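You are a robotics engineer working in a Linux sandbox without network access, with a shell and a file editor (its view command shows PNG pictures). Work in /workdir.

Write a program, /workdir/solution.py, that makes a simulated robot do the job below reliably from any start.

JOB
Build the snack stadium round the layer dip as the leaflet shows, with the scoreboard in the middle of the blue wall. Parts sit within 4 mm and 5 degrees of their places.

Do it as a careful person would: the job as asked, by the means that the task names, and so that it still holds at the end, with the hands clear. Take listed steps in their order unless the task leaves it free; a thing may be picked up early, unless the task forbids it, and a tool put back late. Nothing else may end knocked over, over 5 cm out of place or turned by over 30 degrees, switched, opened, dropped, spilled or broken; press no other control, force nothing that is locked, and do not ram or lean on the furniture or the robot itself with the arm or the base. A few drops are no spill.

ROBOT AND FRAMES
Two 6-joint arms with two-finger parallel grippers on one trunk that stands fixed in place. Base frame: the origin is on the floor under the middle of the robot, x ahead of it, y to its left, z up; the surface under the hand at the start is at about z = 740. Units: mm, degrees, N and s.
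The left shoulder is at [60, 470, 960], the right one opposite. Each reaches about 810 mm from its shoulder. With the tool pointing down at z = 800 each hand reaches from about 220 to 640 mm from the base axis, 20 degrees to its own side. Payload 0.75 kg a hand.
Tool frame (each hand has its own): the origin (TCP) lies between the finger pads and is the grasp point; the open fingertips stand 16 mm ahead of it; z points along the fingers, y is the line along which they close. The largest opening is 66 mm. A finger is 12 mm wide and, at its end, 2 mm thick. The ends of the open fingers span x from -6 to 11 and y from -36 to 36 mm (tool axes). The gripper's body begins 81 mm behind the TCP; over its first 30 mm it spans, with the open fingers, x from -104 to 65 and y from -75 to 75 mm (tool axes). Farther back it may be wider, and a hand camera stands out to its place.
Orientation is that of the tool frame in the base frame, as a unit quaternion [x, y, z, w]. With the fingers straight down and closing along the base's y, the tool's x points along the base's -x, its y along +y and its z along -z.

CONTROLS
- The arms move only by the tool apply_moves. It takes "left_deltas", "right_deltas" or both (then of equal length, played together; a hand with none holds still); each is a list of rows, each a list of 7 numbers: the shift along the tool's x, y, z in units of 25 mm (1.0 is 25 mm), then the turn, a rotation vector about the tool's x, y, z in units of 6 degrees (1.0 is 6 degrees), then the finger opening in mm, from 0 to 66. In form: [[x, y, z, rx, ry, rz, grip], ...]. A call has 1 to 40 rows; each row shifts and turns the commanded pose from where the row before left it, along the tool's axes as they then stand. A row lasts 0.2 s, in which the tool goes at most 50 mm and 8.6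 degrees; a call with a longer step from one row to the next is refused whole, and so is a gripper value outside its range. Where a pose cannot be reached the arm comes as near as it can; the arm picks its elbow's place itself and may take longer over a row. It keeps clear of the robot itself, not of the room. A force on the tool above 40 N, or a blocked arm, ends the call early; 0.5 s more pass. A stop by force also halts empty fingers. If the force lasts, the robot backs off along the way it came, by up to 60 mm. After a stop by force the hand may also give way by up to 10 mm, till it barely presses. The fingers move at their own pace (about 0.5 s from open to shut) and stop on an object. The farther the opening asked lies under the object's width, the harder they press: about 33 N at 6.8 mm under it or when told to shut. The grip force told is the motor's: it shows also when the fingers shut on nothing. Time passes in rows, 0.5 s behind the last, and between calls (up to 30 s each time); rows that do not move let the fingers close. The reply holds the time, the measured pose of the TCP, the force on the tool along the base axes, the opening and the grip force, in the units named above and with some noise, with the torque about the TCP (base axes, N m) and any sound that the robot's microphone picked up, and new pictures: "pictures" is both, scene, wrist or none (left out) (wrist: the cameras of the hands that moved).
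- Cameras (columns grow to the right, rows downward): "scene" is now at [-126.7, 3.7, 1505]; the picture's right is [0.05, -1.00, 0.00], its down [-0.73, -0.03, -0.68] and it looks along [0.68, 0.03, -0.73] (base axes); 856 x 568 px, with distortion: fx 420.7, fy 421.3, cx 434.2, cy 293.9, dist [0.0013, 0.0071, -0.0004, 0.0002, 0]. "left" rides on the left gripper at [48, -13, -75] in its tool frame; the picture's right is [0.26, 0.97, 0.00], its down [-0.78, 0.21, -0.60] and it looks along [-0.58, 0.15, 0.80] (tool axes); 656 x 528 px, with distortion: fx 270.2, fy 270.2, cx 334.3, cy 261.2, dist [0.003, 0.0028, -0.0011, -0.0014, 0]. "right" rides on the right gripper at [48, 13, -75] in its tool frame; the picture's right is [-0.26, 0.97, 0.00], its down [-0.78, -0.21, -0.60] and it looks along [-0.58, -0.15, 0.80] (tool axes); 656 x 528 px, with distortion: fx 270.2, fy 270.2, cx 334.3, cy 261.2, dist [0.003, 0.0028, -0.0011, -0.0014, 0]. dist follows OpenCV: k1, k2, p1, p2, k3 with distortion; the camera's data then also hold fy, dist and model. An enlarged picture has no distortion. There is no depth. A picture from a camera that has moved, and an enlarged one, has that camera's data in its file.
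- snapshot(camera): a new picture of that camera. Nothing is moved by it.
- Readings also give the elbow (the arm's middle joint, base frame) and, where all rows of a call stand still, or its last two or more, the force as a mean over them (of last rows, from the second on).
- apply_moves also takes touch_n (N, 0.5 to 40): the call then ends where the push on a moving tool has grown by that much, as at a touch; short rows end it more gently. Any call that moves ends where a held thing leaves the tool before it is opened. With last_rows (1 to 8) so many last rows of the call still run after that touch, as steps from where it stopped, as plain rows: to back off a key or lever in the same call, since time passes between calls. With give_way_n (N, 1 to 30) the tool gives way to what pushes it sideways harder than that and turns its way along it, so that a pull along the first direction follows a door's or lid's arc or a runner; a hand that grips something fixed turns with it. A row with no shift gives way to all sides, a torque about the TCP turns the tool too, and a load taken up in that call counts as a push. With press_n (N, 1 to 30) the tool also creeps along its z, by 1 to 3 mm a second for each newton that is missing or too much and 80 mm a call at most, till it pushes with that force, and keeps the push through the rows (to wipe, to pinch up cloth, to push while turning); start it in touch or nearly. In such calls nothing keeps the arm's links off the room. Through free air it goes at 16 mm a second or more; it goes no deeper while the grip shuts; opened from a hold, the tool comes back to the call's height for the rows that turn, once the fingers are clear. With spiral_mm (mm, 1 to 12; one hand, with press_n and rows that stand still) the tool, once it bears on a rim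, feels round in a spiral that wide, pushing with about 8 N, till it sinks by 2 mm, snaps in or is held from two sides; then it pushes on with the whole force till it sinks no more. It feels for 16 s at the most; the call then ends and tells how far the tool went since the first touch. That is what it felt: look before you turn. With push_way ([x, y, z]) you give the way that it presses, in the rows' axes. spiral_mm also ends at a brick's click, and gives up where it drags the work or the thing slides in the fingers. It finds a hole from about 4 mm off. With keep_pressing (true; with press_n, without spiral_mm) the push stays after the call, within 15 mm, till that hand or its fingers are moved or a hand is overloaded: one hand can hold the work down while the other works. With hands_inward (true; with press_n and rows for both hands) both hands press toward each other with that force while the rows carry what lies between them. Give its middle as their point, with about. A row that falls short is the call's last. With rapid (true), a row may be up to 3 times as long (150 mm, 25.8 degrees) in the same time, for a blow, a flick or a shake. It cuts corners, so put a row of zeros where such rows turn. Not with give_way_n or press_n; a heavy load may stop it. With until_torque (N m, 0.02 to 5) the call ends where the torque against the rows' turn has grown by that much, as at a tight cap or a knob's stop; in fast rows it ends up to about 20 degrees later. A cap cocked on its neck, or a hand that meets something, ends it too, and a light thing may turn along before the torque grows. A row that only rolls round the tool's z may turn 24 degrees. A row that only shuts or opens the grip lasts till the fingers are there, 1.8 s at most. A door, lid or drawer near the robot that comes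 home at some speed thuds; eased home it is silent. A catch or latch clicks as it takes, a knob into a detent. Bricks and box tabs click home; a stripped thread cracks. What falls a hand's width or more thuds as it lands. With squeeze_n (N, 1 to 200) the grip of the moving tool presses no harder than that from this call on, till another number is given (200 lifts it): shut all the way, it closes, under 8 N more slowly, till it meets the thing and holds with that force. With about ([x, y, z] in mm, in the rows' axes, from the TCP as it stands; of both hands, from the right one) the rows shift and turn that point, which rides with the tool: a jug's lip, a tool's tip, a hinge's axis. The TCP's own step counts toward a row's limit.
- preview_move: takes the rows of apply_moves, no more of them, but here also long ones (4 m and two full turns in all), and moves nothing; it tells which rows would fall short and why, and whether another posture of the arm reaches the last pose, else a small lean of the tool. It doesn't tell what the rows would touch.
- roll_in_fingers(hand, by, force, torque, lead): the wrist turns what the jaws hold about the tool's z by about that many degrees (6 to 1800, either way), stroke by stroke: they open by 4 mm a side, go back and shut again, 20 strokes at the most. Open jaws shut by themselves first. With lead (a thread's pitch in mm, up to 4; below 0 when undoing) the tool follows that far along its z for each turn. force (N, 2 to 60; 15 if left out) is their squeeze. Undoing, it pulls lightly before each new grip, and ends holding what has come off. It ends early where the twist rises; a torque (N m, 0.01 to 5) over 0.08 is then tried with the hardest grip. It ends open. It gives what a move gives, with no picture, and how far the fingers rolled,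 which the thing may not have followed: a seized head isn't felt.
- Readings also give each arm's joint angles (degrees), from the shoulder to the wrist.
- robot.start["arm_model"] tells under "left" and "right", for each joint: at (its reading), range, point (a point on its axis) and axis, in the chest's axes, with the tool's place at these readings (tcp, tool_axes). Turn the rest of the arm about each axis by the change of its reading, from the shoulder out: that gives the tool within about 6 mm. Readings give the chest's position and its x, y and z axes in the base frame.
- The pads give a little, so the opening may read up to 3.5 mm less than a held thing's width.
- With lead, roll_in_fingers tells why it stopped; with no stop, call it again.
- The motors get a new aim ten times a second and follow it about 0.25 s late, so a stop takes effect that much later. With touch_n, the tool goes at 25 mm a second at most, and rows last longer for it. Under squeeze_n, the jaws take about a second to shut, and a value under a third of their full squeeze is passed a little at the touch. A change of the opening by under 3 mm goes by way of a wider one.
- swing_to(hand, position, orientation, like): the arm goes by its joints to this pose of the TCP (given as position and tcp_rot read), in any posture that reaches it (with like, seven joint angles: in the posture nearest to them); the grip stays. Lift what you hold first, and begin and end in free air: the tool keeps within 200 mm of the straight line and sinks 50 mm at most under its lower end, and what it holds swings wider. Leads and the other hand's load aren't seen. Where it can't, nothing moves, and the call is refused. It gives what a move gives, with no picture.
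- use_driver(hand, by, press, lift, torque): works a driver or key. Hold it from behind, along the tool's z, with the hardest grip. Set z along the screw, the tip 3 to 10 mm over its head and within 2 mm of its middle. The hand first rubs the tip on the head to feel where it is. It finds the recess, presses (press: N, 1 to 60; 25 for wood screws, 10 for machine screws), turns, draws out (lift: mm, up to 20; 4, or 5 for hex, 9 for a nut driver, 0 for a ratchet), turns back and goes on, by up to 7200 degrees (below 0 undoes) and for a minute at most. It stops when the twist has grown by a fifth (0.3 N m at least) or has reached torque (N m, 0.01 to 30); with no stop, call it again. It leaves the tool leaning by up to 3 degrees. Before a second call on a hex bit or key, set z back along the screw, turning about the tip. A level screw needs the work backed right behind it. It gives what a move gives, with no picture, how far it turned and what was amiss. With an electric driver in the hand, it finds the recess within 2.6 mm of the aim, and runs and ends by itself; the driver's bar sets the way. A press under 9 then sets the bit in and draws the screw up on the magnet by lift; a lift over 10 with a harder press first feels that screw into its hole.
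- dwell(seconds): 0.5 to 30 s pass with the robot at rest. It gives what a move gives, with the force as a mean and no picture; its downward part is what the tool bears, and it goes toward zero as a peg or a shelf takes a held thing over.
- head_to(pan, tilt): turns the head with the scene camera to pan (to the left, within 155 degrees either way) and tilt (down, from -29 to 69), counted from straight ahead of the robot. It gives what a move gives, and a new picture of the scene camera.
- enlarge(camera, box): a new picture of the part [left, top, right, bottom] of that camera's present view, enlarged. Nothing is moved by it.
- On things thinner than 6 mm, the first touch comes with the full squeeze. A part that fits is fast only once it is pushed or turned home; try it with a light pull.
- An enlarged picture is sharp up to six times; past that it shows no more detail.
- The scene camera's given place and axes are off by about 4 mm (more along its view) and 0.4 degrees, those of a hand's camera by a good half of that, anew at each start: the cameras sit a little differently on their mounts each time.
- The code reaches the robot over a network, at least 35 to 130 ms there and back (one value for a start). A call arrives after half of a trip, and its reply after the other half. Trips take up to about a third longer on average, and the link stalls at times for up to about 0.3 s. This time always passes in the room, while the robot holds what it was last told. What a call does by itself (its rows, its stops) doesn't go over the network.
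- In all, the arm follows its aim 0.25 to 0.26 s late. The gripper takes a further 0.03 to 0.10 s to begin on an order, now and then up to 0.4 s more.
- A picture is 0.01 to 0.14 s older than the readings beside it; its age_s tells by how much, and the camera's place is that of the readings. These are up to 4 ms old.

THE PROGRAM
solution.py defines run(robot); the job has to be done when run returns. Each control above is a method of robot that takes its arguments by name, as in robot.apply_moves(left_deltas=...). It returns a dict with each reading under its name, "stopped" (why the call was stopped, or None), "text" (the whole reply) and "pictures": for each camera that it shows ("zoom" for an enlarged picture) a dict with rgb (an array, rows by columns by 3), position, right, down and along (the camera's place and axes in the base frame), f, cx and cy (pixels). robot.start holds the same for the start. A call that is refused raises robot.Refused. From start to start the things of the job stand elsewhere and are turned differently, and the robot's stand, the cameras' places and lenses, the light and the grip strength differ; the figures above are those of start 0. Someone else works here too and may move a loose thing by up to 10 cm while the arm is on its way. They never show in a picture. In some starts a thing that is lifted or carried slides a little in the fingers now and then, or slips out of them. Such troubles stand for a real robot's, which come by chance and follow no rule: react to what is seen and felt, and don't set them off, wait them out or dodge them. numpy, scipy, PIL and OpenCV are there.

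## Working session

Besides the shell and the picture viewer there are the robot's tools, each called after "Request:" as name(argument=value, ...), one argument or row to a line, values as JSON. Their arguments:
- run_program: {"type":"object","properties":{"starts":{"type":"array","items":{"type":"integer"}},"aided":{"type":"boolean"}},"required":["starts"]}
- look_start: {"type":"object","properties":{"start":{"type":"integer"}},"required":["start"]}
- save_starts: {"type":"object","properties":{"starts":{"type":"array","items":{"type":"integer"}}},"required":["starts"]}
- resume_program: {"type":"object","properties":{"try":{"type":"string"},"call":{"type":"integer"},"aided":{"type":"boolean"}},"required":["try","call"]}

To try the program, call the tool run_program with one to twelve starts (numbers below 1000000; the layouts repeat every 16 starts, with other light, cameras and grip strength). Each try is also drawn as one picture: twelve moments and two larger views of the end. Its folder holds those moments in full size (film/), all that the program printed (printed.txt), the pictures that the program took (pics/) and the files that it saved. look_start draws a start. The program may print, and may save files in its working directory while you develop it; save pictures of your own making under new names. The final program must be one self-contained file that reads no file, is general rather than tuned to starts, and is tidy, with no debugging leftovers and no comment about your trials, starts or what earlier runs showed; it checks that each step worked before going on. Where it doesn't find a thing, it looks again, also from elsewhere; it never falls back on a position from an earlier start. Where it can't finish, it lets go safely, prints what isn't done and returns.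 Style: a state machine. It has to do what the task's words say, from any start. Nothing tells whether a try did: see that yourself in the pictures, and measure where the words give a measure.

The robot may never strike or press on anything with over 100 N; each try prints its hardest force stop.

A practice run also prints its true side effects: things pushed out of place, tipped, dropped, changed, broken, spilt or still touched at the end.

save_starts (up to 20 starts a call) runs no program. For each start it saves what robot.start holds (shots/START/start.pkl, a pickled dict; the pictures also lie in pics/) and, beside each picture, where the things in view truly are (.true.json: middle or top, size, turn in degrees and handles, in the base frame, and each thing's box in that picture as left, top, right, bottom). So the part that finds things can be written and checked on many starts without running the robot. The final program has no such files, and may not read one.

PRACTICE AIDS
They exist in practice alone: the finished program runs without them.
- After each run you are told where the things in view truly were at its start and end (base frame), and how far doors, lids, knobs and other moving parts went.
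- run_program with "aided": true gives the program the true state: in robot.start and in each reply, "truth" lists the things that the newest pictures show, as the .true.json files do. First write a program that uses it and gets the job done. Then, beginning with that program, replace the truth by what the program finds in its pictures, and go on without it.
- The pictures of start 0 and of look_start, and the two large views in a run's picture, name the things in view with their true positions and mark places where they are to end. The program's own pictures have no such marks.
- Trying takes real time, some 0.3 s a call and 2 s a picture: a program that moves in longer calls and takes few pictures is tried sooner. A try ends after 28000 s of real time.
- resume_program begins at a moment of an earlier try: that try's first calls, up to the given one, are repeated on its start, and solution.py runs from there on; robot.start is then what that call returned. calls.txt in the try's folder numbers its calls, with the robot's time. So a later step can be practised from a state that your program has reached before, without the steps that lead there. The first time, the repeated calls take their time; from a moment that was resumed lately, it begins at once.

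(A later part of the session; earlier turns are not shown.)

```bash
cd /workdir; cat src/p0*.py src/p1*.py src/p2*.py
```

```text
"""Builds the snack stadium with two arms, guided by the head and hand cameras."""

import copy
import itertools
from dataclasses import dataclass, field, replace
from enum import Enum, auto

import cv2
import numpy as np
from scipy.optimize import least_squares
from scipy.spatial.transform import Rotation

# ---------------------------------------------------------------------------
# Poses: 4 x 4 matrices, millimetres
# ---------------------------------------------------------------------------

X, Y, Z = np.eye(3)
DEG = np.pi / 180


def unit(v):
    return v / np.maximum(np.linalg.norm(v, axis=-1, keepdims=True), 1e-12)


def rotation(vector):
    return cv2.Rodrigues(np.asarray(vector, float))[0]


def rotation_vector(matrix):
    skew = np.array([matrix[2, 1] - matrix[1, 2], matrix[0, 2] - matrix[2, 0], matrix[1, 0] - matrix[0, 1]]) / 2
    cosine = (np.trace(matrix[:3, :3]) - 1) / 2
    if cosine < -0.9:
        return Rotation.from_matrix(matrix[:3, :3]).as_rotvec()
    return unit(skew) * np.arctan2(np.linalg.norm(skew), cosine)


def pose(place=(0, 0, 0), turn=None):
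    result = np.eye(4)
    result[:3, 3] = place
    if turn is not None:
        result[:3, :3] = turn
    return result


def upright(x=0.0, y=0.0, z=0.0, yaw=0.0):
    return pose((x, y, z), rotation(Z * yaw * DEG))


def inverse(t):
    return pose(-t[:3, :3].T @ t[:3, 3], t[:3, :3].T)


def carry(t, points):
    return np.asarray(points, float) @ t[:3, :3].T + t[:3, 3]


def nudged(t, twist):
    """Shift a pose and turn it about its own origin, both in its parent's axes."""
    return pose(t[:3, 3] + twist[:3], rotation(twist[3:]) @ t[:3, :3])


def shifted(t, shift):
    """A pose moved by a shift, or an array of poses for an array of shifts."""
    result = np.broadcast_to(t, np.shape(shift)[:-1] + (4, 4)).copy()
    result[..., :3, 3] += shift
    return result


def twist_between(a, b):
    return np.r_[b[:3, 3] - a[:3, 3], rotation_vector(b[:3, :3] @ a[:3, :3].T)]


def gap_between(a, b):
    """Distance in mm and angle in degrees from one pose to another."""
    twist = twist_between(a, b)
    return np.linalg.norm(twist[:3]), np.linalg.norm(twist[3:]) / DEG


def yaw_of(t):
    return np.arctan2(t[1, 0], t[0, 0]) / DEG


def lean_of(t):
    return np.arccos(np.clip(t[2, 2], -1, 1)) / DEG


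def wrapped(angle, period=360.0):
    return (angle + period / 2) % period - period / 2


def spread(shift=(0, 0, 0), turn=(0, 0, 0)):
    """Columns that span a pose's uncertainty, from deviations in mm and degrees."""
    sigma = np.r_[np.broadcast_to(shift, 3), np.broadcast_to(turn, 3) * DEG]
    return np.diag(sigma)[:, sigma > 0]


# ---------------------------------------------------------------------------
# Shapes: boxes that hide and collide, and sample points on the edges to be seen
# ---------------------------------------------------------------------------

def box(x, y, z, at=(0, 0)):
    """A box from its half sizes in x and y and its range in z."""
    return np.array([[at[0] - x, at[1] - y, z[0]], [at[0] + x, at[1] + y, z[1]]], float)


def inside(boxes, points):
    if not len(boxes):
        return np.zeros(len(points), bool)
    points = points[:, None]
    return ((points > boxes[:, 0]) & (points < boxes[:, 1])).all(2).any(1)


def without(block, hole):
    """The boxes that remain of a box when another is cut out of it."""
    if (hole[1] <= block[0]).any() or (hole[0] >= block[1]).any():
        return [block]
    pieces, rest = [], block.copy()
    for axis in (2, 1, 0):
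        for side in (0, 1):
            if rest[0, axis] < hole[side, axis] < rest[1, axis]:
                piece = rest.copy()
                piece[1 - side, axis] = rest[side, axis] = hole[side, axis]
                pieces.append(piece)
    return pieces


class Shape:
    """Each edge sample has a point, a direction, the normals of its two faces and a radius.

    A badge is a point with a colour that tells the shape from others like it."""

    def __init__(self, colour, blocks=(), holes=(), radius=0.0, corner=0.0, step=2.5, keep=None):
        self.step = step
        self.colour = colour
        self.badge = None
        boxes = list(blocks)
        for hole in holes:
            boxes = [piece for block in boxes for piece in without(block, hole)]
        self.boxes = self.solid = np.array(boxes).reshape(-1, 2, 3)
        self.point, self.along, self.first, self.second = np.zeros((4, 0, 3))
        self.radius, self.kind, self.paint = np.zeros(0), np.zeros(0, int), np.zeros(0, int)
        for block in [*blocks, *holes]:
            for axis in range(3):
                self._add_box_edges(block, axis, radius, corner, keep)

    def _add_box_edges(self, block, axis, radius, corner, keep):
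        one, two = [a for a in range(3) if a != axis]
        radius, trim = (corner, radius) if axis == 2 else (radius, corner)
        for i, j in itertools.product((0, 1), repeat=2):
            ends = block.copy()
            ends[:, one], ends[:, two] = block[i, one], block[j, two]
            ends[:, axis] += (trim, -trim)
            points = self._points_between(*ends)
            signs = list(itertools.product((-1, 1), repeat=2))
            normals = [(s * np.eye(3)[one], t * np.eye(3)[two]) for s, t in signs]
            filled = np.array([inside(self.boxes, points - 0.05 * (a + b)) for a, b in normals])
            for full, (a, b) in zip(filled, normals):
                chosen = full & (filled.sum(0) == 1)
                if keep is not None:
                    chosen &= keep(points, axis)
                self._append(points[chosen], np.eye(3)[axis], a, b, radius, CORNER, self.colour)

    def _points_between(self, a, b):
        count = max(1, round(np.linalg.norm(b - a) / self.step) - 1)
        return a + (b - a) * np.linspace(0, 1, count + 2)[1:-1, None]

    def _append(self, points, along, first, second, radius, kind, colour):
        ones = np.ones(len(points), int)
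        self.point = np.vstack([self.point, points - radius * (first + second)])
        self.along = np.vstack([self.along, np.outer(ones, along)])
        self.first = np.vstack([self.first, np.outer(ones, first)])
        self.second = np.vstack([self.second, np.outer(ones, second)])
        self.radius = np.r_[self.radius, ones * radius]
        self.kind = np.r_[self.kind, ones * kind]
        self.paint = np.r_[self.paint, ones * list(COLOURS).index(colour)]

    def add_edge(self, a, b, first, second, radius=0.0, kind=None, colour=None):
        a, b = np.array(a, float), np.array(b, float)
        self._append(self._points_between(a, b), unit(b - a), first, second, radius,
                     CORNER if kind is None else kind, colour or self.colour)

    def add_rod(self, a, b, radius, colour=None):
        for start, end in ((a, b), (b, a)):
            self.add_edge(start, end, np.zeros(3), np.zeros(3), radius, ROD, colour)
        ends = np.array([a, b], float)
        margin = radius * (1 - np.abs(unit(ends[1] - ends[0])))
        self.boxes = np.vstack([self.boxes, [[ends.min(0) - 0.7 * margin, ends.max(0) + 0.7 * margin]]])
        self.solid = np.vstack([self.solid, [[ends.min(0) - margin, ends.max(0) + margin]]])

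    def add_ring(self, z, radius, at=(0, 0), face=1, inward=False):
        """The rim of a round end that faces up or down, or of a round hole."""
        for angle in np.arange(12) * np.pi / 6:
            out = np.array([np.cos(angle), np.sin(angle), 0])
            self._append((out * radius + (*at, z))[None], np.cross(Z, out), face * Z,
                         -out if inward else out, 0.0, BRINK if inward else CORNER, self.colour)

    def add_outline(self, corners, normal, colour=None, kind=None):
        """The border of a flat patch whose corners run anticlockwise round its normal."""
        corners = np.array(corners, float)
        for a, b in zip(corners, np.roll(corners, -1, 0)):
            self.add_edge(a, b, normal, unit(np.cross(b - a, normal)),
                          kind=PATCH if kind is None else kind, colour=colour)

    @property
    def bounds(self):
        return np.array([self.solid[:, 0].min(0), self.solid[:, 1].max(0)])

    @property
    def corners(self):
        return np.array(list(itertools.product(*self.bounds.T)))


# Kinds of edges: between two faces, the same where only one face shows, along a round bar, round a flat patch, round a hollow.
CORNER, HORIZON, ROD, PATCH, BRINK = range(5)

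# Colours after white balance: log(red / green), log(blue / green), their tolerances,
# and the range of brightness against the table's white.
COLOURS = {
    "bamboo": (0.24, -0.50, 0.10, 0.16, 0.25, 1.6),
    "walnut": (0.31, -0.36, 0.10, 0.14, 0.10, 1.2),
    "teak": (0.33, -0.42, 0.10, 0.14, 0.15, 1.4),
    "red": (1.05, -0.14, 0.35, 0.20, 0.10, 1.3),
    "blue": (-0.35, 0.60, 0.22, 0.26, 0.08, 1.3),
    "white": (0.0, 0.0, 0.08, 0.10, 0.40, 3.0),
    "black": (0.0, 0.0, 0.14, 0.16, 0.0, 0.42),
    "yellow": (0.24, -1.35, 0.14, 0.40, 0.25, 1.8),
    "orange": (0.70, -0.86, 0.18, 0.32, 0.20, 1.6),
    "green": (-0.20, -0.65, 0.12, 0.35, 0.20, 1.8),
    "cream": (0.0, 0.0, 0.14, 0.22, 0.40, 3.0),
}

BASE_TOP = 21.0
FLOOR = 9.0
POST_AT = (163.0, 120.0)
GOAL_AT = 90.0
SIDE_TRAY_AT = 84.0
END_TRAY_AT = 127.0


def base_shape():
    hollows = [(76, 46, 0, 0)]
    for s in (-1, 1):
        hollows += [(96, 24, 0, s * SIDE_TRAY_AT), (24, 51, s * END_TRAY_AT, 0),
                    (6.6, 6.6, s * GOAL_AT, 0)]
        hollows += [(13.6, 13.6, s * POST_AT[0], t * POST_AT[1]) for t in (-1, 1)]
    shape = Shape("bamboo", [box(185, 142, (0, BASE_TOP))],
                  [box(x, y, (FLOOR, 30), at) for x, y, *at in hollows],
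                  step=4.0, keep=lambda points, axis: (np.abs(points[:, :2]) > (184, 141)).any(1)
                  & (points[:, 2] > 1))
    for x, y, u, v in hollows:
        shape.step = 2.0 if x < 20 else 4.0
        shape.add_outline([(u - x, v - y, BASE_TOP), (u - x, v + y, BASE_TOP),
                           (u + x, v + y, BASE_TOP), (u + x, v - y, BASE_TOP)], Z, kind=BRINK)
    return shape


def dish_shape():
    shape = Shape("green", [box(70.4, 40.5, (2, 33.7))], keep=lambda points, axis: False)
    for s in (-1, 1):
        near, far = sorted((s * 54.3, s * 70.1))
        shape.add_outline([(near, -39, 33.8), (far, -39, 33.8), (far, 39, 33.8), (near, 39, 33.8)], Z, "red")
        shape.add_edge((-52, s * 40.5, 33.7), (52, s * 40.5, 33.7), Z, s * Y, kind=HORIZON)
        for height, way, colour in ((24.6, -1, "green"), (15.9, 1, "cream")):
            shape.add_edge((-66, s * 40.5, height), (66, s * 40.5, height), s * Y, way * Z, kind=PATCH, colour=colour)
            shape.add_edge((s * 70.4, -36, height), (s * 70.4, 36, height), s * X, way * Z, kind=PATCH, colour=colour)
    shape.step = 6.0
    for x in np.arange(-3, 4) * 17.0:
        shape.add_rod((x, -37, 33.8), (x, 37, 33.8), 1.05, colour="cream")
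    shape.solid = np.array(without(box(75, 45, (0, 42)), box(70, 40, (34, 50)))
                           + [box(2.5, 20, (42, 60), (s * 72.5, 0)) for s in (-1, 1)])
    return shape


def tray_shape(colour, half, filling=None):
    shape = Shape(colour, [box(half, 23, (0, 40.4))], radius=1.0, corner=4.0)
    shape.badge = filling and ((0, 0, 41), filling)
    for axis, s in itertools.product((X, Y), (-1, 1)):
        inner, along = np.array([half - 1.6, 21.4, 0]), X + Y - axis
        middle, run = s * axis * inner + 40.4 * Z, along * (inner - 3)
        shape.add_edge(middle - run, middle + run, Z, -s * axis, kind=HORIZON)
    return shape


def goal_shape():
    shape = Shape("yellow", [box(6, 6, (0, 28))], step=1.5)
    shape.add_rod((0, 0, 28), (0, 0, 72), 4.0)
    shape.add_rod((0, -26, 75), (0, 26, 75), 3.0)
    for s in (-1, 1):
        shape.add_rod((0, s * 28.2, 77), (0, s * 28.2, 122), 3.0)
        shape.add_ring(122, 3.0, at=(0, s * 28.2))
    return shape


def post_shape():
    corners = list(itertools.product((-8.45, 8.45), repeat=2))
    shape = Shape("walnut", [box(13, 13, (0, 12)), box(7, 7, (12, 79))] + [box(4.55, 4.55, (12, 81), at) for at in corners],
                  step=1.5, keep=lambda points, axis: (axis == 2) | (points[:, 2] < 80))
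    for x, y in corners:
        for axis, s in itertools.product((X, Y), (-1, 1)):
            middle, run = (x, y, 84) + s * 3.3 * axis, 3.3 * (X + Y - axis)
            shape.add_edge(middle - run, middle + run, Z, s * axis, kind=HORIZON)
    shape.add_ring(79, 2.9, inward=True)
    shape.solid = np.array([box(13, 13, (0, 84))])
    return shape


def wall_shape(colour, half):
    return Shape(colour, [box(half, 3, (0, 64.5))])


def board_shape():
    return Shape("black", [box(42, 9, (0, 51))], [box(50, 4, (-1, 14))], step=1.5)


def pennant_shape():
    shape = Shape("walnut", step=1.5)
    shape.add_rod((0, 0, 0), (0, 0, 95), 2.5)
    shape.add_ring(95, 2.5)
    shape.add_ring(0, 2.5, face=-1)
    for z, way in ((68.0, -1), (93.0, 1)):
        root, tip = np.array([3, 0, z]), np.array([45.5, 0, 80.5 + way * 0.5])
        for s in (-1, 1):
            shape.add_edge(root + s * Y, tip + s * Y, s * Y, way * unit(np.cross(tip - root, Y)), kind=HORIZON, colour="orange")
    shape.solid = np.array([box(2.5, 2.5, (0, 95))]
                           + [box(7, 1, (68 + 4 * k, 93 - 4 * k), (9.5 + 14 * k, 0)) for k in range(3)])
    shape.badge = ((16, 0, 80.5), "orange")
    return shape



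def holder_shape():
    shape = Shape("teak", [box(135, 16, (0, 24))], step=4.0)
    shape.solid = np.array([box(135, 4.5, (0, 24), (0, s * 11.5)) for s in (-1, 1)])
    return shape


def leaflet_shape():
    shape = Shape("white", step=8.0)
    top, normal = np.array([0, 162, 255]), unit(np.array([0, -255, 162]))
    shape.add_outline([(-212, 0, 2), (212, 0, 2), top + (212, 0, 2), top + (-212, 0, 2)], normal)
    for x in (-203, -101.5, 0, 101.5, 203):
        shape.add_rod((x, 0, 2) + 0.04 * top, (x, 0, 2) + 0.88 * top, 0.0, "cream")
    shape.boxes = np.array([box(212, 1, (0, 1))])
    shape.solid = np.array([box(214, 110 - 13.5 * k, (0, 43 * k + 43), (0, 110 + 13.5 * k)) for k in range(6)])
    return shape
```

```bash
cd /workdir; cat src/p2*.py | sed -n 1,140p | tail -n 135
```

```text
# Colours after white balance: log(red / green), log(blue / green), their tolerances,
# and the range of brightness against the table's white.
COLOURS = {
    "bamboo": (0.24, -0.50, 0.10, 0.16, 0.25, 1.6),
    "walnut": (0.31, -0.36, 0.10, 0.14, 0.10, 1.2),
    "teak": (0.33, -0.42, 0.10, 0.14, 0.15, 1.4),
    "red": (1.05, -0.14, 0.35, 0.20, 0.10, 1.3),
    "blue": (-0.35, 0.60, 0.22, 0.26, 0.08, 1.3),
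    "white": (0.0, 0.0, 0.08, 0.10, 0.40, 3.0),
    "black": (0.0, 0.0, 0.14, 0.16, 0.0, 0.42),
    "yellow": (0.24, -1.35, 0.14, 0.40, 0.25, 1.8),
    "orange": (0.70, -0.86, 0.18, 0.32, 0.20, 1.6),
    "green": (-0.20, -0.65, 0.12, 0.35, 0.20, 1.8),
    "cream": (0.0, 0.0, 0.14, 0.22, 0.40, 3.0),
}

BASE_TOP = 21.0
FLOOR = 9.0
POST_AT = (163.0, 120.0)
GOAL_AT = 90.0
SIDE_TRAY_AT = 84.0
END_TRAY_AT = 127.0


def base_shape():
    hollows = [(76, 46, 0, 0)]
    for s in (-1, 1):
        hollows += [(96, 24, 0, s * SIDE_TRAY_AT), (24, 51, s * END_TRAY_AT, 0),
                    (6.6, 6.6, s * GOAL_AT, 0)]
        hollows += [(13.6, 13.6, s * POST_AT[0], t * POST_AT[1]) for t in (-1, 1)]
    shape = Shape("bamboo", [box(185, 142, (0, BASE_TOP))],
                  [box(x, y, (FLOOR, 30), at) for x, y, *at in hollows],
                  step=4.0, keep=lambda points, axis: (np.abs(points[:, :2]) > (184, 141)).any(1)
                  & (points[:, 2] > 1))
    for x, y, u, v in hollows:
        shape.step = 2.0 if x < 20 else 4.0
        shape.add_outline([(u - x, v - y, BASE_TOP), (u - x, v + y, BASE_TOP),
                           (u + x, v + y, BASE_TOP), (u + x, v - y, BASE_TOP)], Z, kind=BRINK)
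    return shape


def dish_shape():
    shape = Shape("green", [box(70.4, 40.5, (2, 33.7))], keep=lambda points, axis: False)
    for s in (-1, 1):
        near, far = sorted((s * 54.3, s * 70.1))
        shape.add_outline([(near, -39, 33.8), (far, -39, 33.8), (far, 39, 33.8), (near, 39, 33.8)], Z, "red")
        shape.add_edge((-52, s * 40.5, 33.7), (52, s * 40.5, 33.7), Z, s * Y, kind=HORIZON)
        for height, way, colour in ((24.6, -1, "green"), (15.9, 1, "cream")):
            shape.add_edge((-66, s * 40.5, height), (66, s * 40.5, height), s * Y, way * Z, kind=PATCH, colour=colour)
            shape.add_edge((s * 70.4, -36, height), (s * 70.4, 36, height), s * X, way * Z, kind=PATCH, colour=colour)
    shape.step = 6.0
    for x in np.arange(-3, 4) * 17.0:
        shape.add_rod((x, -37, 33.8), (x, 37, 33.8), 1.05, colour="cream")
    shape.solid = np.array(without(box(75, 45, (0, 42)), box(70, 40, (34, 50)))
                           + [box(2.5, 20, (42, 60), (s * 72.5, 0)) for s in (-1, 1)])
    return shape


def tray_shape(colour, half, filling=None):
    shape = Shape(colour, [box(half, 23, (0, 40.4))], radius=1.0, corner=4.0)
    shape.badge = filling and ((0, 0, 41), filling)
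    for axis, s in itertools.product((X, Y), (-1, 1)):
        inner, along = np.array([half - 1.6, 21.4, 0]), X + Y - axis
        middle, run = s * axis * inner + 40.4 * Z, along * (inner - 3)
        shape.add_edge(middle - run, middle + run, Z, -s * axis, kind=HORIZON)
    return shape


def goal_shape():
    shape = Shape("yellow", [box(6, 6, (0, 28))], step=1.5)
    shape.add_rod((0, 0, 28), (0, 0, 72), 4.0)
    shape.add_rod((0, -26, 75), (0, 26, 75), 3.0)
    for s in (-1, 1):
        shape.add_rod((0, s * 28.2, 77), (0, s * 28.2, 122), 3.0)
        shape.add_ring(122, 3.0, at=(0, s * 28.2))
    return shape


def post_shape():
    corners = list(itertools.product((-8.45, 8.45), repeat=2))
    shape = Shape("walnut", [box(13, 13, (0, 12)), box(7, 7, (12, 79))] + [box(4.55, 4.55, (12, 81), at) for at in corners],
                  step=1.5, keep=lambda points, axis: (axis == 2) | (points[:, 2] < 80))
    for x, y in corners:
        for axis, s in itertools.product((X, Y), (-1, 1)):
            middle, run = (x, y, 84) + s * 3.3 * axis, 3.3 * (X + Y - axis)
            shape.add_edge(middle - run, middle + run, Z, s * axis, kind=HORIZON)
    shape.add_ring(79, 2.9, inward=True)
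    shape.solid = np.array([box(13, 13, (0, 84))])
    return shape


def wall_shape(colour, half):
    return Shape(colour, [box(half, 3, (0, 64.5))])


def board_shape():
    return Shape("black", [box(42, 9, (0, 51))], [box(50, 4, (-1, 14))], step=1.5)


def pennant_shape():
    shape = Shape("walnut", step=1.5)
    shape.add_rod((0, 0, 0), (0, 0, 95), 2.5)
    shape.add_ring(95, 2.5)
    shape.add_ring(0, 2.5, face=-1)
    for z, way in ((68.0, -1), (93.0, 1)):
        root, tip = np.array([3, 0, z]), np.array([45.5, 0, 80.5 + way * 0.5])
        for s in (-1, 1):
            shape.add_edge(root + s * Y, tip + s * Y, s * Y, way * unit(np.cross(tip - root, Y)), kind=HORIZON, colour="orange")
    shape.solid = np.array([box(2.5, 2.5, (0, 95))]
                           + [box(7, 1, (68 + 4 * k, 93 - 4 * k), (9.5 + 14 * k, 0)) for k in range(3)])
    shape.badge = ((16, 0, 80.5), "orange")
    return shape



def holder_shape():
    shape = Shape("teak", [box(135, 16, (0, 24))], step=4.0)
    shape.solid = np.array([box(135, 4.5, (0, 24), (0, s * 11.5)) for s in (-1, 1)])
    return shape


def leaflet_shape():
    shape = Shape("white", step=8.0)
    top, normal = np.array([0, 162, 255]), unit(np.array([0, -255, 162]))
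    shape.add_outline([(-212, 0, 2), (212, 0, 2), top + (212, 0, 2), top + (-212, 0, 2)], normal)
    for x in (-203, -101.5, 0, 101.5, 203):
        shape.add_rod((x, 0, 2) + 0.04 * top, (x, 0, 2) + 0.88 * top, 0.0, "cream")
    shape.boxes = np.array([box(212, 1, (0, 1))])
    shape.solid = np.array([box(214, 110 - 13.5 * k, (0, 43 * k + 43), (0, 110 + 13.5 * k)) for k in range(6)])
    return shape
```

```bash
cd /workdir; cat src/p3_*.py src/p3b*.py
```

```text
# ---------------------------------------------------------------------------
# Vision: fit the poses of known shapes, and of cameras, to the edges in pictures
# ---------------------------------------------------------------------------

class Frame:
    """A pose in its parent, free to move within the spread of its prior."""

    def __init__(self, prior, freedom=None, parent=None):
        self.prior, self.parent = prior, parent
        self.freedom = np.zeros((6, 0)) if freedom is None else freedom
        self.value = np.zeros(self.freedom.shape[1])
        self.covariance = self.freedom @ self.freedom.T

    @property
    def local(self):
        return nudged(self.prior, self.freedom @ self.value)

    @property
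    def world(self):
        return self.local if self.parent is None else self.parent.world @ self.local

    @property
    def chain(self):
        return [self] + ([] if self.parent is None else self.parent.chain)


class Picture:
    def __init__(self, data, white=None):
        self.rgb = np.asarray(data["rgb"])
        self.focal = np.array([data["f"], data.get("fy") or data["f"]], float)
        self.centre = np.array([data["cx"], data["cy"]], float) - PIXEL_CENTRE
        self.lens = np.zeros(5) if data.get("dist") is None else np.asarray(data["dist"], float)
        axes = np.column_stack([data["right"], data["down"], data["along"]])
        self.told = pose(data["position"], Rotation.from_matrix(axes).as_matrix())
        self.size = np.array(self.rgb.shape[1::-1])
        self.white = white_of(self.rgb) if white is None else white
        self.image = self.rgb.astype(np.float32) * (170 / self.white).astype(np.float32)
        self.clear_to = np.full(self.rgb.shape[:2], np.inf, np.float32)
        self.camera, self.arm = Frame(self.told), None

    def project(self, points):
        """Pixels of points that are given in the camera's frame."""
        flat = np.clip(points[..., :2] / np.maximum(points[..., 2:], 1.0), -3, 3)
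        k1, k2, p1, p2, k3 = self.lens
        x, y = flat[..., 0], flat[..., 1]
        r = np.minimum(x * x + y * y, 4.0)
        gain = 1 + r * (k1 + r * (k2 + r * k3))
        bent = np.stack([x * gain + 2 * p1 * x * y + p2 * (r + 2 * x * x),
                         y * gain + 2 * p2 * x * y + p1 * (r + 2 * y * y)], -1)
        return bent * self.focal + self.centre

    def pixels(self, points):
        return self.project(carry(inverse(self.camera.world), points))

    def on_plane(self, pixels, height):
        """Where the rays through pixels meet a level plane."""
        pixels = np.asarray(pixels, float)
        rays = np.concatenate([(pixels - self.centre) / self.focal, np.ones_like(pixels[..., :1])], -1)
        rays[..., :2] -= (self.project(rays * 100) - pixels) / self.focal
        eye = self.camera.world
        rays = rays @ eye[:3, :3].T
        return eye[:3, 3] + rays * (height - eye[2, 3]) / np.minimum(rays[..., 2:], -1e-3)

    def hide(self, pieces, margin):
        """Note how far the view is clear in front of convex pieces, each given by its corners."""
        depth = np.full_like(self.clear_to, np.inf)
        pieces = [carry(inverse(self.camera.world), corners) for corners in pieces]
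        for points in sorted(pieces, key=lambda points: -points[:, 2].min()):
            front, back = points[points[:, 2] >= 4, None], points[points[:, 2] < 4]
            if len(front):
                cuts = front + (back - front) * (4 - front[..., 2:]) / (back - front)[..., 2:]
                points = np.vstack([front[:, 0], cuts.reshape(-1, 3)])
                pixels = np.clip(points[:, :2] / points[:, 2:] * self.focal + self.centre, -3e4, 3e4)
                cv2.fillConvexPoly(depth, cv2.convexHull(np.rint(pixels).astype(np.int32)), points[:, 2].min())
        size = 2 * int(margin) + 1
        self.clear_to = np.minimum(self.clear_to, cv2.erode(depth, np.ones((size, size), np.uint8)))

    def shows(self, pixels, depth, margin=3):
        within = ((pixels >= margin) & (pixels < self.size - 1 - margin)).all(-1)
        index = np.clip(np.rint(pixels).astype(int), 0, self.size - 1)
        return within & (self.clear_to[index[..., 1], index[..., 0]] > depth)

    def sample(self, pixels):
        pixels = pixels.astype(np.float32)
        return cv2.remap(self.image, pixels[..., 0], pixels[..., 1], cv2.INTER_LINEAR,
                         borderMode=cv2.BORDER_REPLICATE)


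PIXEL_CENTRE = 0.5
PALETTE = np.array(list(COLOURS.values()))


def white_of(rgb):
    """The colour of the table and the tiles: the commonest light grey of a picture."""
    pixels = rgb[::4, ::4].reshape(-1, 3).astype(float) + 1
    pixels = pixels[pixels.sum(1) > 0.6 * np.percentile(pixels.sum(1), 90)]
    tint = np.log(pixels[:, ::2] / pixels[:, 1:2])
    centre = np.array([0.04, -0.08])
    for reach in (0.25, 0.12, 0.06):
        near = np.linalg.norm(tint - centre, axis=1) < reach
        if near.sum() < 50:
            break
        centre = np.median(tint[near], 0)
    return np.exp([centre[0], 0, centre[1]]) * np.median(pixels[near if near.any() else ~near, 1])


def likeness(colours, paint):
    """How much balanced colours look like paints (rows of the palette), from 0 to 1."""
    logs = np.log(colours + 8.0)
    red = (logs[..., 0] - logs[..., 1] - paint[..., 0]) / paint[..., 2]
    blue = (logs[..., 2] - logs[..., 1] - paint[..., 1]) / paint[..., 3]
    light = colours.max(-1) / 170
    beyond = np.maximum(paint[..., 4] / np.maximum(light, 1e-3), light / paint[..., 5])
    beyond = np.maximum(beyond - 1, 0) / 0.2
    return np.exp(-0.5 * ((red ** 2 + blue ** 2) / 2 + beyond ** 2))


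def blocked(eye, points, solids):
    """Whether the line from the eye to each point passes through one of (boxes, pose)."""
    result = np.zeros(len(points), bool)
    for boxes, place in solids:
        into = inverse(place)
        origin = carry(into, eye)
        rays = carry(into, points) - origin
        rays = np.where(np.abs(rays) < 1e-9, 1e-9, rays)
        outer = np.array([[boxes[:, 0].min(0), boxes[:, 1].max(0)]])
        near = np.flatnonzero(~result & pierced(origin, rays, outer))
        if len(near):
            result[near] = pierced(origin, rays[near], boxes)
    return result


def pierced(origin, rays, boxes):
    low = (boxes[:, 0] + 0.15 - origin) / rays[:, None]
    high = (boxes[:, 1] - 0.15 - origin) / rays[:, None]
    enter, leave = np.minimum(low, high).max(2), np.maximum(low, high).min(2)
    end = 1 - 1.0 / np.linalg.norm(rays, axis=1)[:, None]
    return ((enter < leave) & (leave > 0) & (enter < end)).any(1)


class Sight:
    """One shape, at the pose of a frame, as one picture should show it."""

    def __init__(self, picture, shape, frame, weight=1.0, most=260):
        self.picture, self.shape, self.frame = picture, shape, frame
        self.weight, self.most = weight, most
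        self.count = 0
        self.agreement = 0.0

    def lay_out(self, solids):
        """Pick the samples that are in view, with their pixels and outward normals."""
        shape, picture, place = self.shape, self.picture, self.frame.world
        camera = picture.camera.world
        towards = unit(carry(inverse(place), camera[:3, 3]) - shape.point)
        facing = np.array([(shape.first * towards).sum(1), (shape.second * towards).sum(1)])
        corner = shape.kind <= HORIZON
        crease = corner & (facing > 0.06).all(0)
        seen = np.where(corner, (facing > 0.06).any(0), (shape.kind == ROD) | (facing[0] > 0.1))
        seen &= ~(crease & ((shape.radius > 1.6) | (shape.kind == HORIZON)))
        out = unit(np.cross(shape.along, towards))
        lead = np.where((corner & ~crease)[:, None], shape.first + shape.second, shape.second)
        out *= np.where((out * lead).sum(1) < 0, -1, 1)[:, None]
        bulge = np.where(crease[:, None], (shape.first + shape.second) * 0.7071, out)
        points = carry(place, shape.point + bulge * shape.radius[:, None])
        local = carry(inverse(camera), points)
        pixels = picture.project(local)
        seen &= (local[:, 2] > 25) & picture.shows(pixels, local[:, 2]) & (np.abs((shape.along * towards).sum(1)) < 0.985)
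        index = np.flatnonzero(seen)
        index = index[~blocked(camera[:3, 3], points[index], solids + [(shape.boxes, place)])]
        if len(index) > self.most:
            index = index[np.linspace(0, len(index) - 1, self.most).astype(int)]
        self.index, self.count = index, len(index)
        self.points, self.pixels, self.crease = points[index], pixels[index], crease[index]
        self.depth = local[index, 2:]
        steps = [(picture.project(local[index] + 0.1 * camera[axis, :3]) - self.pixels) / 0.1
                 for axis in range(3)]
        motion = np.stack(steps, -1)
        tangent = np.einsum("nij,nj->ni", motion, shape.along[index] @ place[:3, :3].T)
        self.reach = np.clip(np.linalg.norm(tangent, axis=1) * 1.2, 1.0, 4.0)
        self.tangent = unit(tangent)
        normal = self.tangent[:, ::-1] * (1, -1)
        outward = np.einsum("nij,nj->ni", motion, out[index] @ place[:3, :3].T)
        self.normal = normal * np.where((normal * outward).sum(1) < 0, -1, 1)[:, None]
        self.gradient = np.einsum("ni,nij->nj", self.normal, motion)

    def jacobian(self, frames):
        """How the samples move along their normals with the free values of the frames."""
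        blocks = []
        for frame in frames:
            sign = (frame in self.frame.chain) - (frame in self.picture.camera.chain)
            axes = np.eye(3) if frame.parent is None else frame.parent.world[:3, :3]
            moment = np.cross(self.points - frame.world[:3, 3], self.gradient)
            blocks.append(sign * np.hstack([self.gradient @ axes, moment @ axes]) @ frame.freedom)
        return np.hstack(blocks) if blocks else np.zeros((self.count, 0))

    def find_edges(self, width, most=4):
        """The likeliest edges along each sample's normal: their offsets and merits."""
        picture = self.picture
        steps = np.arange(-width - 4, width + 5)
        line = self.pixels[:, None] + steps[:, None] * self.normal[:, None]
        aside = (self.tangent * self.reach[:, None])[:, None]
        profile = sum(picture.sample(line + k * aside) for k in np.linspace(-1, 1, 5)) / 5
        slope = np.linalg.norm(profile[:, 2:] - profile[:, :-2], axis=2)
        before, here, after = slope[:, 2:-4], slope[:, 3:-3], slope[:, 4:-2]
        peak = (here > before) & (here >= after)
        offset = steps[4:-4] + 0.5 * (before - after) / np.minimum(before + after - 2 * here, -1e-6)
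        inner, outer = profile[:, 2:-6], profile[:, 6:-2]
        contrast = here / (np.maximum(inner.max(2), outer.max(2)) + 40)
        merit = peak * contrast ** 2 / (contrast ** 2 + 0.05 ** 2) * picture.shows(line[:, 4:-4], self.depth, 1)
        paint = PALETTE[self.shape.paint[self.index]][:, None]
        within, beyond = likeness(inner, paint), likeness(outer, paint)
        brink = (self.shape.kind[self.index] == BRINK)[:, None]
        darker = outer.sum(2) < inner.sum(2)
        merit *= within * np.where(self.crease[:, None], 0.7 * beyond,
                                   np.where(brink, darker, 1 - 0.4 * beyond))
        best = np.argsort(-merit * (1 - 0.2 * np.abs(steps[4:-4]) / width), axis=1)[:, :most]
        return np.take_along_axis(offset, best, 1), np.take_along_axis(merit, best, 1)


def fit(sights, solids=(), search=True, rounds=3):
    """Move the free frames until the sights agree with their pictures.

    Solids are (shape, frame) pairs that may hide an edge."""
    frames = [f for s in sights for f in s.frame.chain + s.picture.camera.chain if len(f.value)]
    frames = list(dict.fromkeys(frames))
    ends = np.cumsum([len(f.value) for f in frames])
    for turn in range(rounds):
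        wide = search and turn == 0
        for sight in sights:
            sight.lay_out([(s.boxes, f.world) for s, f in solids if f is not sight.frame])
        live = [s for s in sights if s.count]
        if not live or not frames:
            break
        jacobian = np.vstack([s.jacobian(frames) for s in live])
        width = np.percentile(np.linalg.norm(jacobian, axis=1), 80) * 3 if wide else 4
        width = int(np.clip(width, 4, 70))
        found = [s.find_edges(width, 6 if width > 12 else 3) for s in live]
        offsets, merits = (np.vstack(part) for part in zip(*found))
        weights = np.concatenate([np.full(s.count, s.weight) for s in live])
        value = np.concatenate([f.value for f in frames])
        offsets = offsets + (jacobian @ value)[:, None]
        if width > 5:
            value = best_guess(jacobian, offsets, merits * weights[:, None], width)
        value, covariance, support = polish(jacobian, offsets, merits, weights, value)
        for frame, end in zip(frames, ends):
            own = slice(end - len(frame.value), end)
            frame.value = value[own]
            frame.covariance = frame.freedom @ covariance[own, own] @ frame.freedom.T
        for sight, share in zip(live, np.split(support, np.cumsum([s.count for s in live])[:-1])):
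            sight.support, sight.agreement = share, share.mean()


def best_guess(jacobian, offsets, merits, width, count=160):
    """Let guesses from all over the prior slide onto edges, and return the best."""
    every = max(1, len(jacobian) // 220)
    jacobian, offsets, merits = (a[::every].astype(np.float32) for a in (jacobian, offsets, merits))
    size = jacobian.shape[1]
    guesses = np.random.default_rng(0).normal(size=(count, size)).astype(np.float32) * 1.2
    guesses[:count // 4] *= 0.4
    guesses[0] = 0
    outer = (jacobian[:, :, None] * jacobian[:, None]).reshape(len(jacobian), -1)
    for stage, sigma in enumerate(np.geomspace(max(width / 6, 2.0), 1.2, 9).tolist()):
        miss = offsets - (guesses @ jacobian.T)[..., None]
        share = merits * np.exp(-0.5 * (miss / sigma) ** 2)
        score = share.max(2).sum(1) - 0.5 * (guesses ** 2).sum(1)
        if stage in (4, 6):
            kept = np.argsort(-score)[:len(guesses) // 2]
            guesses, miss, share, score = guesses[kept], miss[kept], share[kept], score[kept]
        share /= (share.sum(2, keepdims=True) + 0.15) * sigma ** 2 * 4
        normal = (share.sum(2) @ outer).reshape(-1, size, size) + np.eye(size, dtype=np.float32)
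        pull = (share * miss).sum(2) @ jacobian - guesses
        guesses = guesses + np.linalg.solve(normal, pull[..., None])[..., 0]
    return guesses[np.argmax(score)].astype(float)


def polish(jacobian, offsets, merits, weights, value):
    """Robust least squares on the nearest edges: values, their covariance, each sample's support."""
    for sigma in (1.8, 1.4, 1.1, 0.9, 0.8, 0.7):
        miss = offsets - (jacobian @ value)[:, None]
        share = merits * np.exp(-0.5 * (miss / sigma) ** 2)
        share *= weights[:, None] / (share.sum(1, keepdims=True) + 0.15)
        normal = (jacobian.T * share.sum(1)) @ jacobian + np.eye(len(value))
        value = value + np.linalg.solve(normal, (share * miss).sum(1) @ jacobian - value)
    support = (np.minimum(merits * 4, 1) * np.exp(-0.5 * (miss / 1.2) ** 2)).max(1)
    return value, np.linalg.inv(normal), support


# ---------------------------------------------------------------------------
# Search: find a shape anywhere on the table
# ---------------------------------------------------------------------------

TABLE = 740.0
TABLE_AREA = np.array([[230.0, -700.0], [850.0, 740.0]])


def badge_shown(picture, shape, place):
    """How clearly a picture shows the shape's badge, from 0 to 1."""
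    if not shape.badge:
        return 1.0
    point, colour = shape.badge
    patch = picture.sample(picture.pixels(carry(place, point)) + np.mgrid[-4:5, -4:5].T)
    return min(1.0, 4 * (likeness(patch, np.array(COLOURS[colour])) > 0.6).mean())


class Finder:
    """Maps of a picture's edges, by their direction and the colour on their inner side."""

    CELL, WAYS, ZONE, STRIDE = 3, 16, 210.0, 5.0

    def __init__(self, picture):
        self.picture = picture
        image = cv2.GaussianBlur(picture.image, (0, 0), 0.7)
        dx, dy = (cv2.Sobel(image, cv2.CV_32F, *order, scale=0.25) for order in ((1, 0), (0, 1)))
        xx, yy, xy = (cv2.transform(a, np.ones((1, 3))) for a in (dx * dx, dy * dy, dx * dy))
        contrast = np.sqrt(xx + yy) / (image.max(2) + 40)
        rows, columns = np.nonzero((contrast > 0.05) & (contrast > 0.6 * cv2.dilate(contrast, np.ones((3, 3)))))
        angle = 0.5 * np.arctan2(2 * xy, xx - yy)[rows, columns]
        self.angle = np.r_[angle, angle + np.pi]
        self.strength = np.tile(1 / (1 + (0.05 / contrast[rows, columns]) ** 2), 2)
        self.pixels = np.tile(np.column_stack([columns, rows]), (2, 1))
        step = np.rint(2.2 * np.column_stack([np.cos(self.angle), np.sin(self.angle)])).astype(int)
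        self.inner, self.outer = (picture.image[tuple(np.clip(self.pixels + s * step, 0, picture.size - 1).T[::-1])]
                                  for s in (-1, 1))
        self.size = picture.size // self.CELL + 1
        self.maps = np.zeros((len(PALETTE), self.WAYS, *self.size[::-1]), np.uint8)

    def prepare(self, paint):
        if self.maps[paint].any():
            return
        merit = self.strength * likeness(self.inner, PALETTE[paint]) * (1 - 0.4 * likeness(self.outer, PALETTE[paint]))
        order = np.argsort(merit)[-np.count_nonzero(merit > 0.05) - 1:]
        columns, rows = (self.pixels[order] // self.CELL).T
        for lead in (0.25, 0.75):
            layer = np.zeros_like(self.maps[paint])
            way = np.floor(self.angle[order] * self.WAYS / (2 * np.pi) + lead).astype(int) % self.WAYS
            layer[way, rows, columns] = 255 * merit[order]
            self.maps[paint] = np.maximum(self.maps[paint], layer)
        for layer in self.maps[paint]:
            layer[:] = np.maximum(layer, 0.85 * cv2.dilate(layer, np.ones((3, 3))))

    def guesses(self, shape, rest, period, most, area=TABLE_AREA):
        """The likeliest poses of a shape that rests in one way, best first."""
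        for paint in set(shape.paint):
            self.prepare(paint)
        size = np.ptp(carry(rest, shape.corners)[:, :2], axis=0).max()
        yaws = np.linspace(0, period, int(period / np.clip(700 / size, 2.5, 15)), endpoint=False)
        steps = np.arange(-self.ZONE / 2, self.ZONE / 2, self.STRIDE)
        shifts = np.array([(x, y, 0) for x in steps for y in steps], np.float32)
        into, found = inverse(self.picture.camera.world), []
        for x, y in itertools.product(*(np.arange(low + self.ZONE / 2, high + self.ZONE / 2, self.ZONE) for low, high in area.T)):
            for yaw in yaws:
                place = upright(x, y, TABLE, yaw) @ rest
                sight = Sight(self.picture, shape, Frame(place), most=50)
                sight.lay_out([])
                if sight.count < 15:
                    continue
                points = carry(into, sight.points).astype(np.float32).T[..., None] \
                    + (into[:3, :3] @ shifts.T).astype(np.float32)[:, None]
                columns, rows = (np.clip((points[k] / points[2] * float(self.picture.focal[k]) + float(self.picture.centre[k]))
                                         / self.CELL, 0, self.size[k] - 1).astype(np.int32) for k in (0, 1))
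                ways = np.rint(np.arctan2(*sight.normal.T[::-1]) * self.WAYS / (2 * np.pi)).astype(int) % self.WAYS
                layers = (shape.paint[sight.index] * self.WAYS + ways) * self.size[1]
                scores = self.maps.ravel()[(layers[:, None] + rows) * self.size[0] + columns].mean(0) / 255
                if scores.max() < 0.015:
                    break
                grid = scores.reshape(len(steps), -1)
                for k in np.flatnonzero((grid == cv2.dilate(grid, np.ones((7, 7)))) & (grid > 0.15)):
                    found.append((scores[k], shifted(place, shifts[k]), yaw))
        kept = []
        for score, place, yaw in sorted(found, key=lambda entry: -entry[0]):
            if len(kept) == most:
                break
            known = any(np.linalg.norm(place[:2, 3] - other[:2, 3]) < 14 and abs(wrapped(yaw - turn, period)) < 25
                        for _, other, turn in kept)
            if not known and badge_shown(self.picture, shape, place) > 0:
                kept.append((score, place, yaw))
        return [place for _, place, _ in kept]
```

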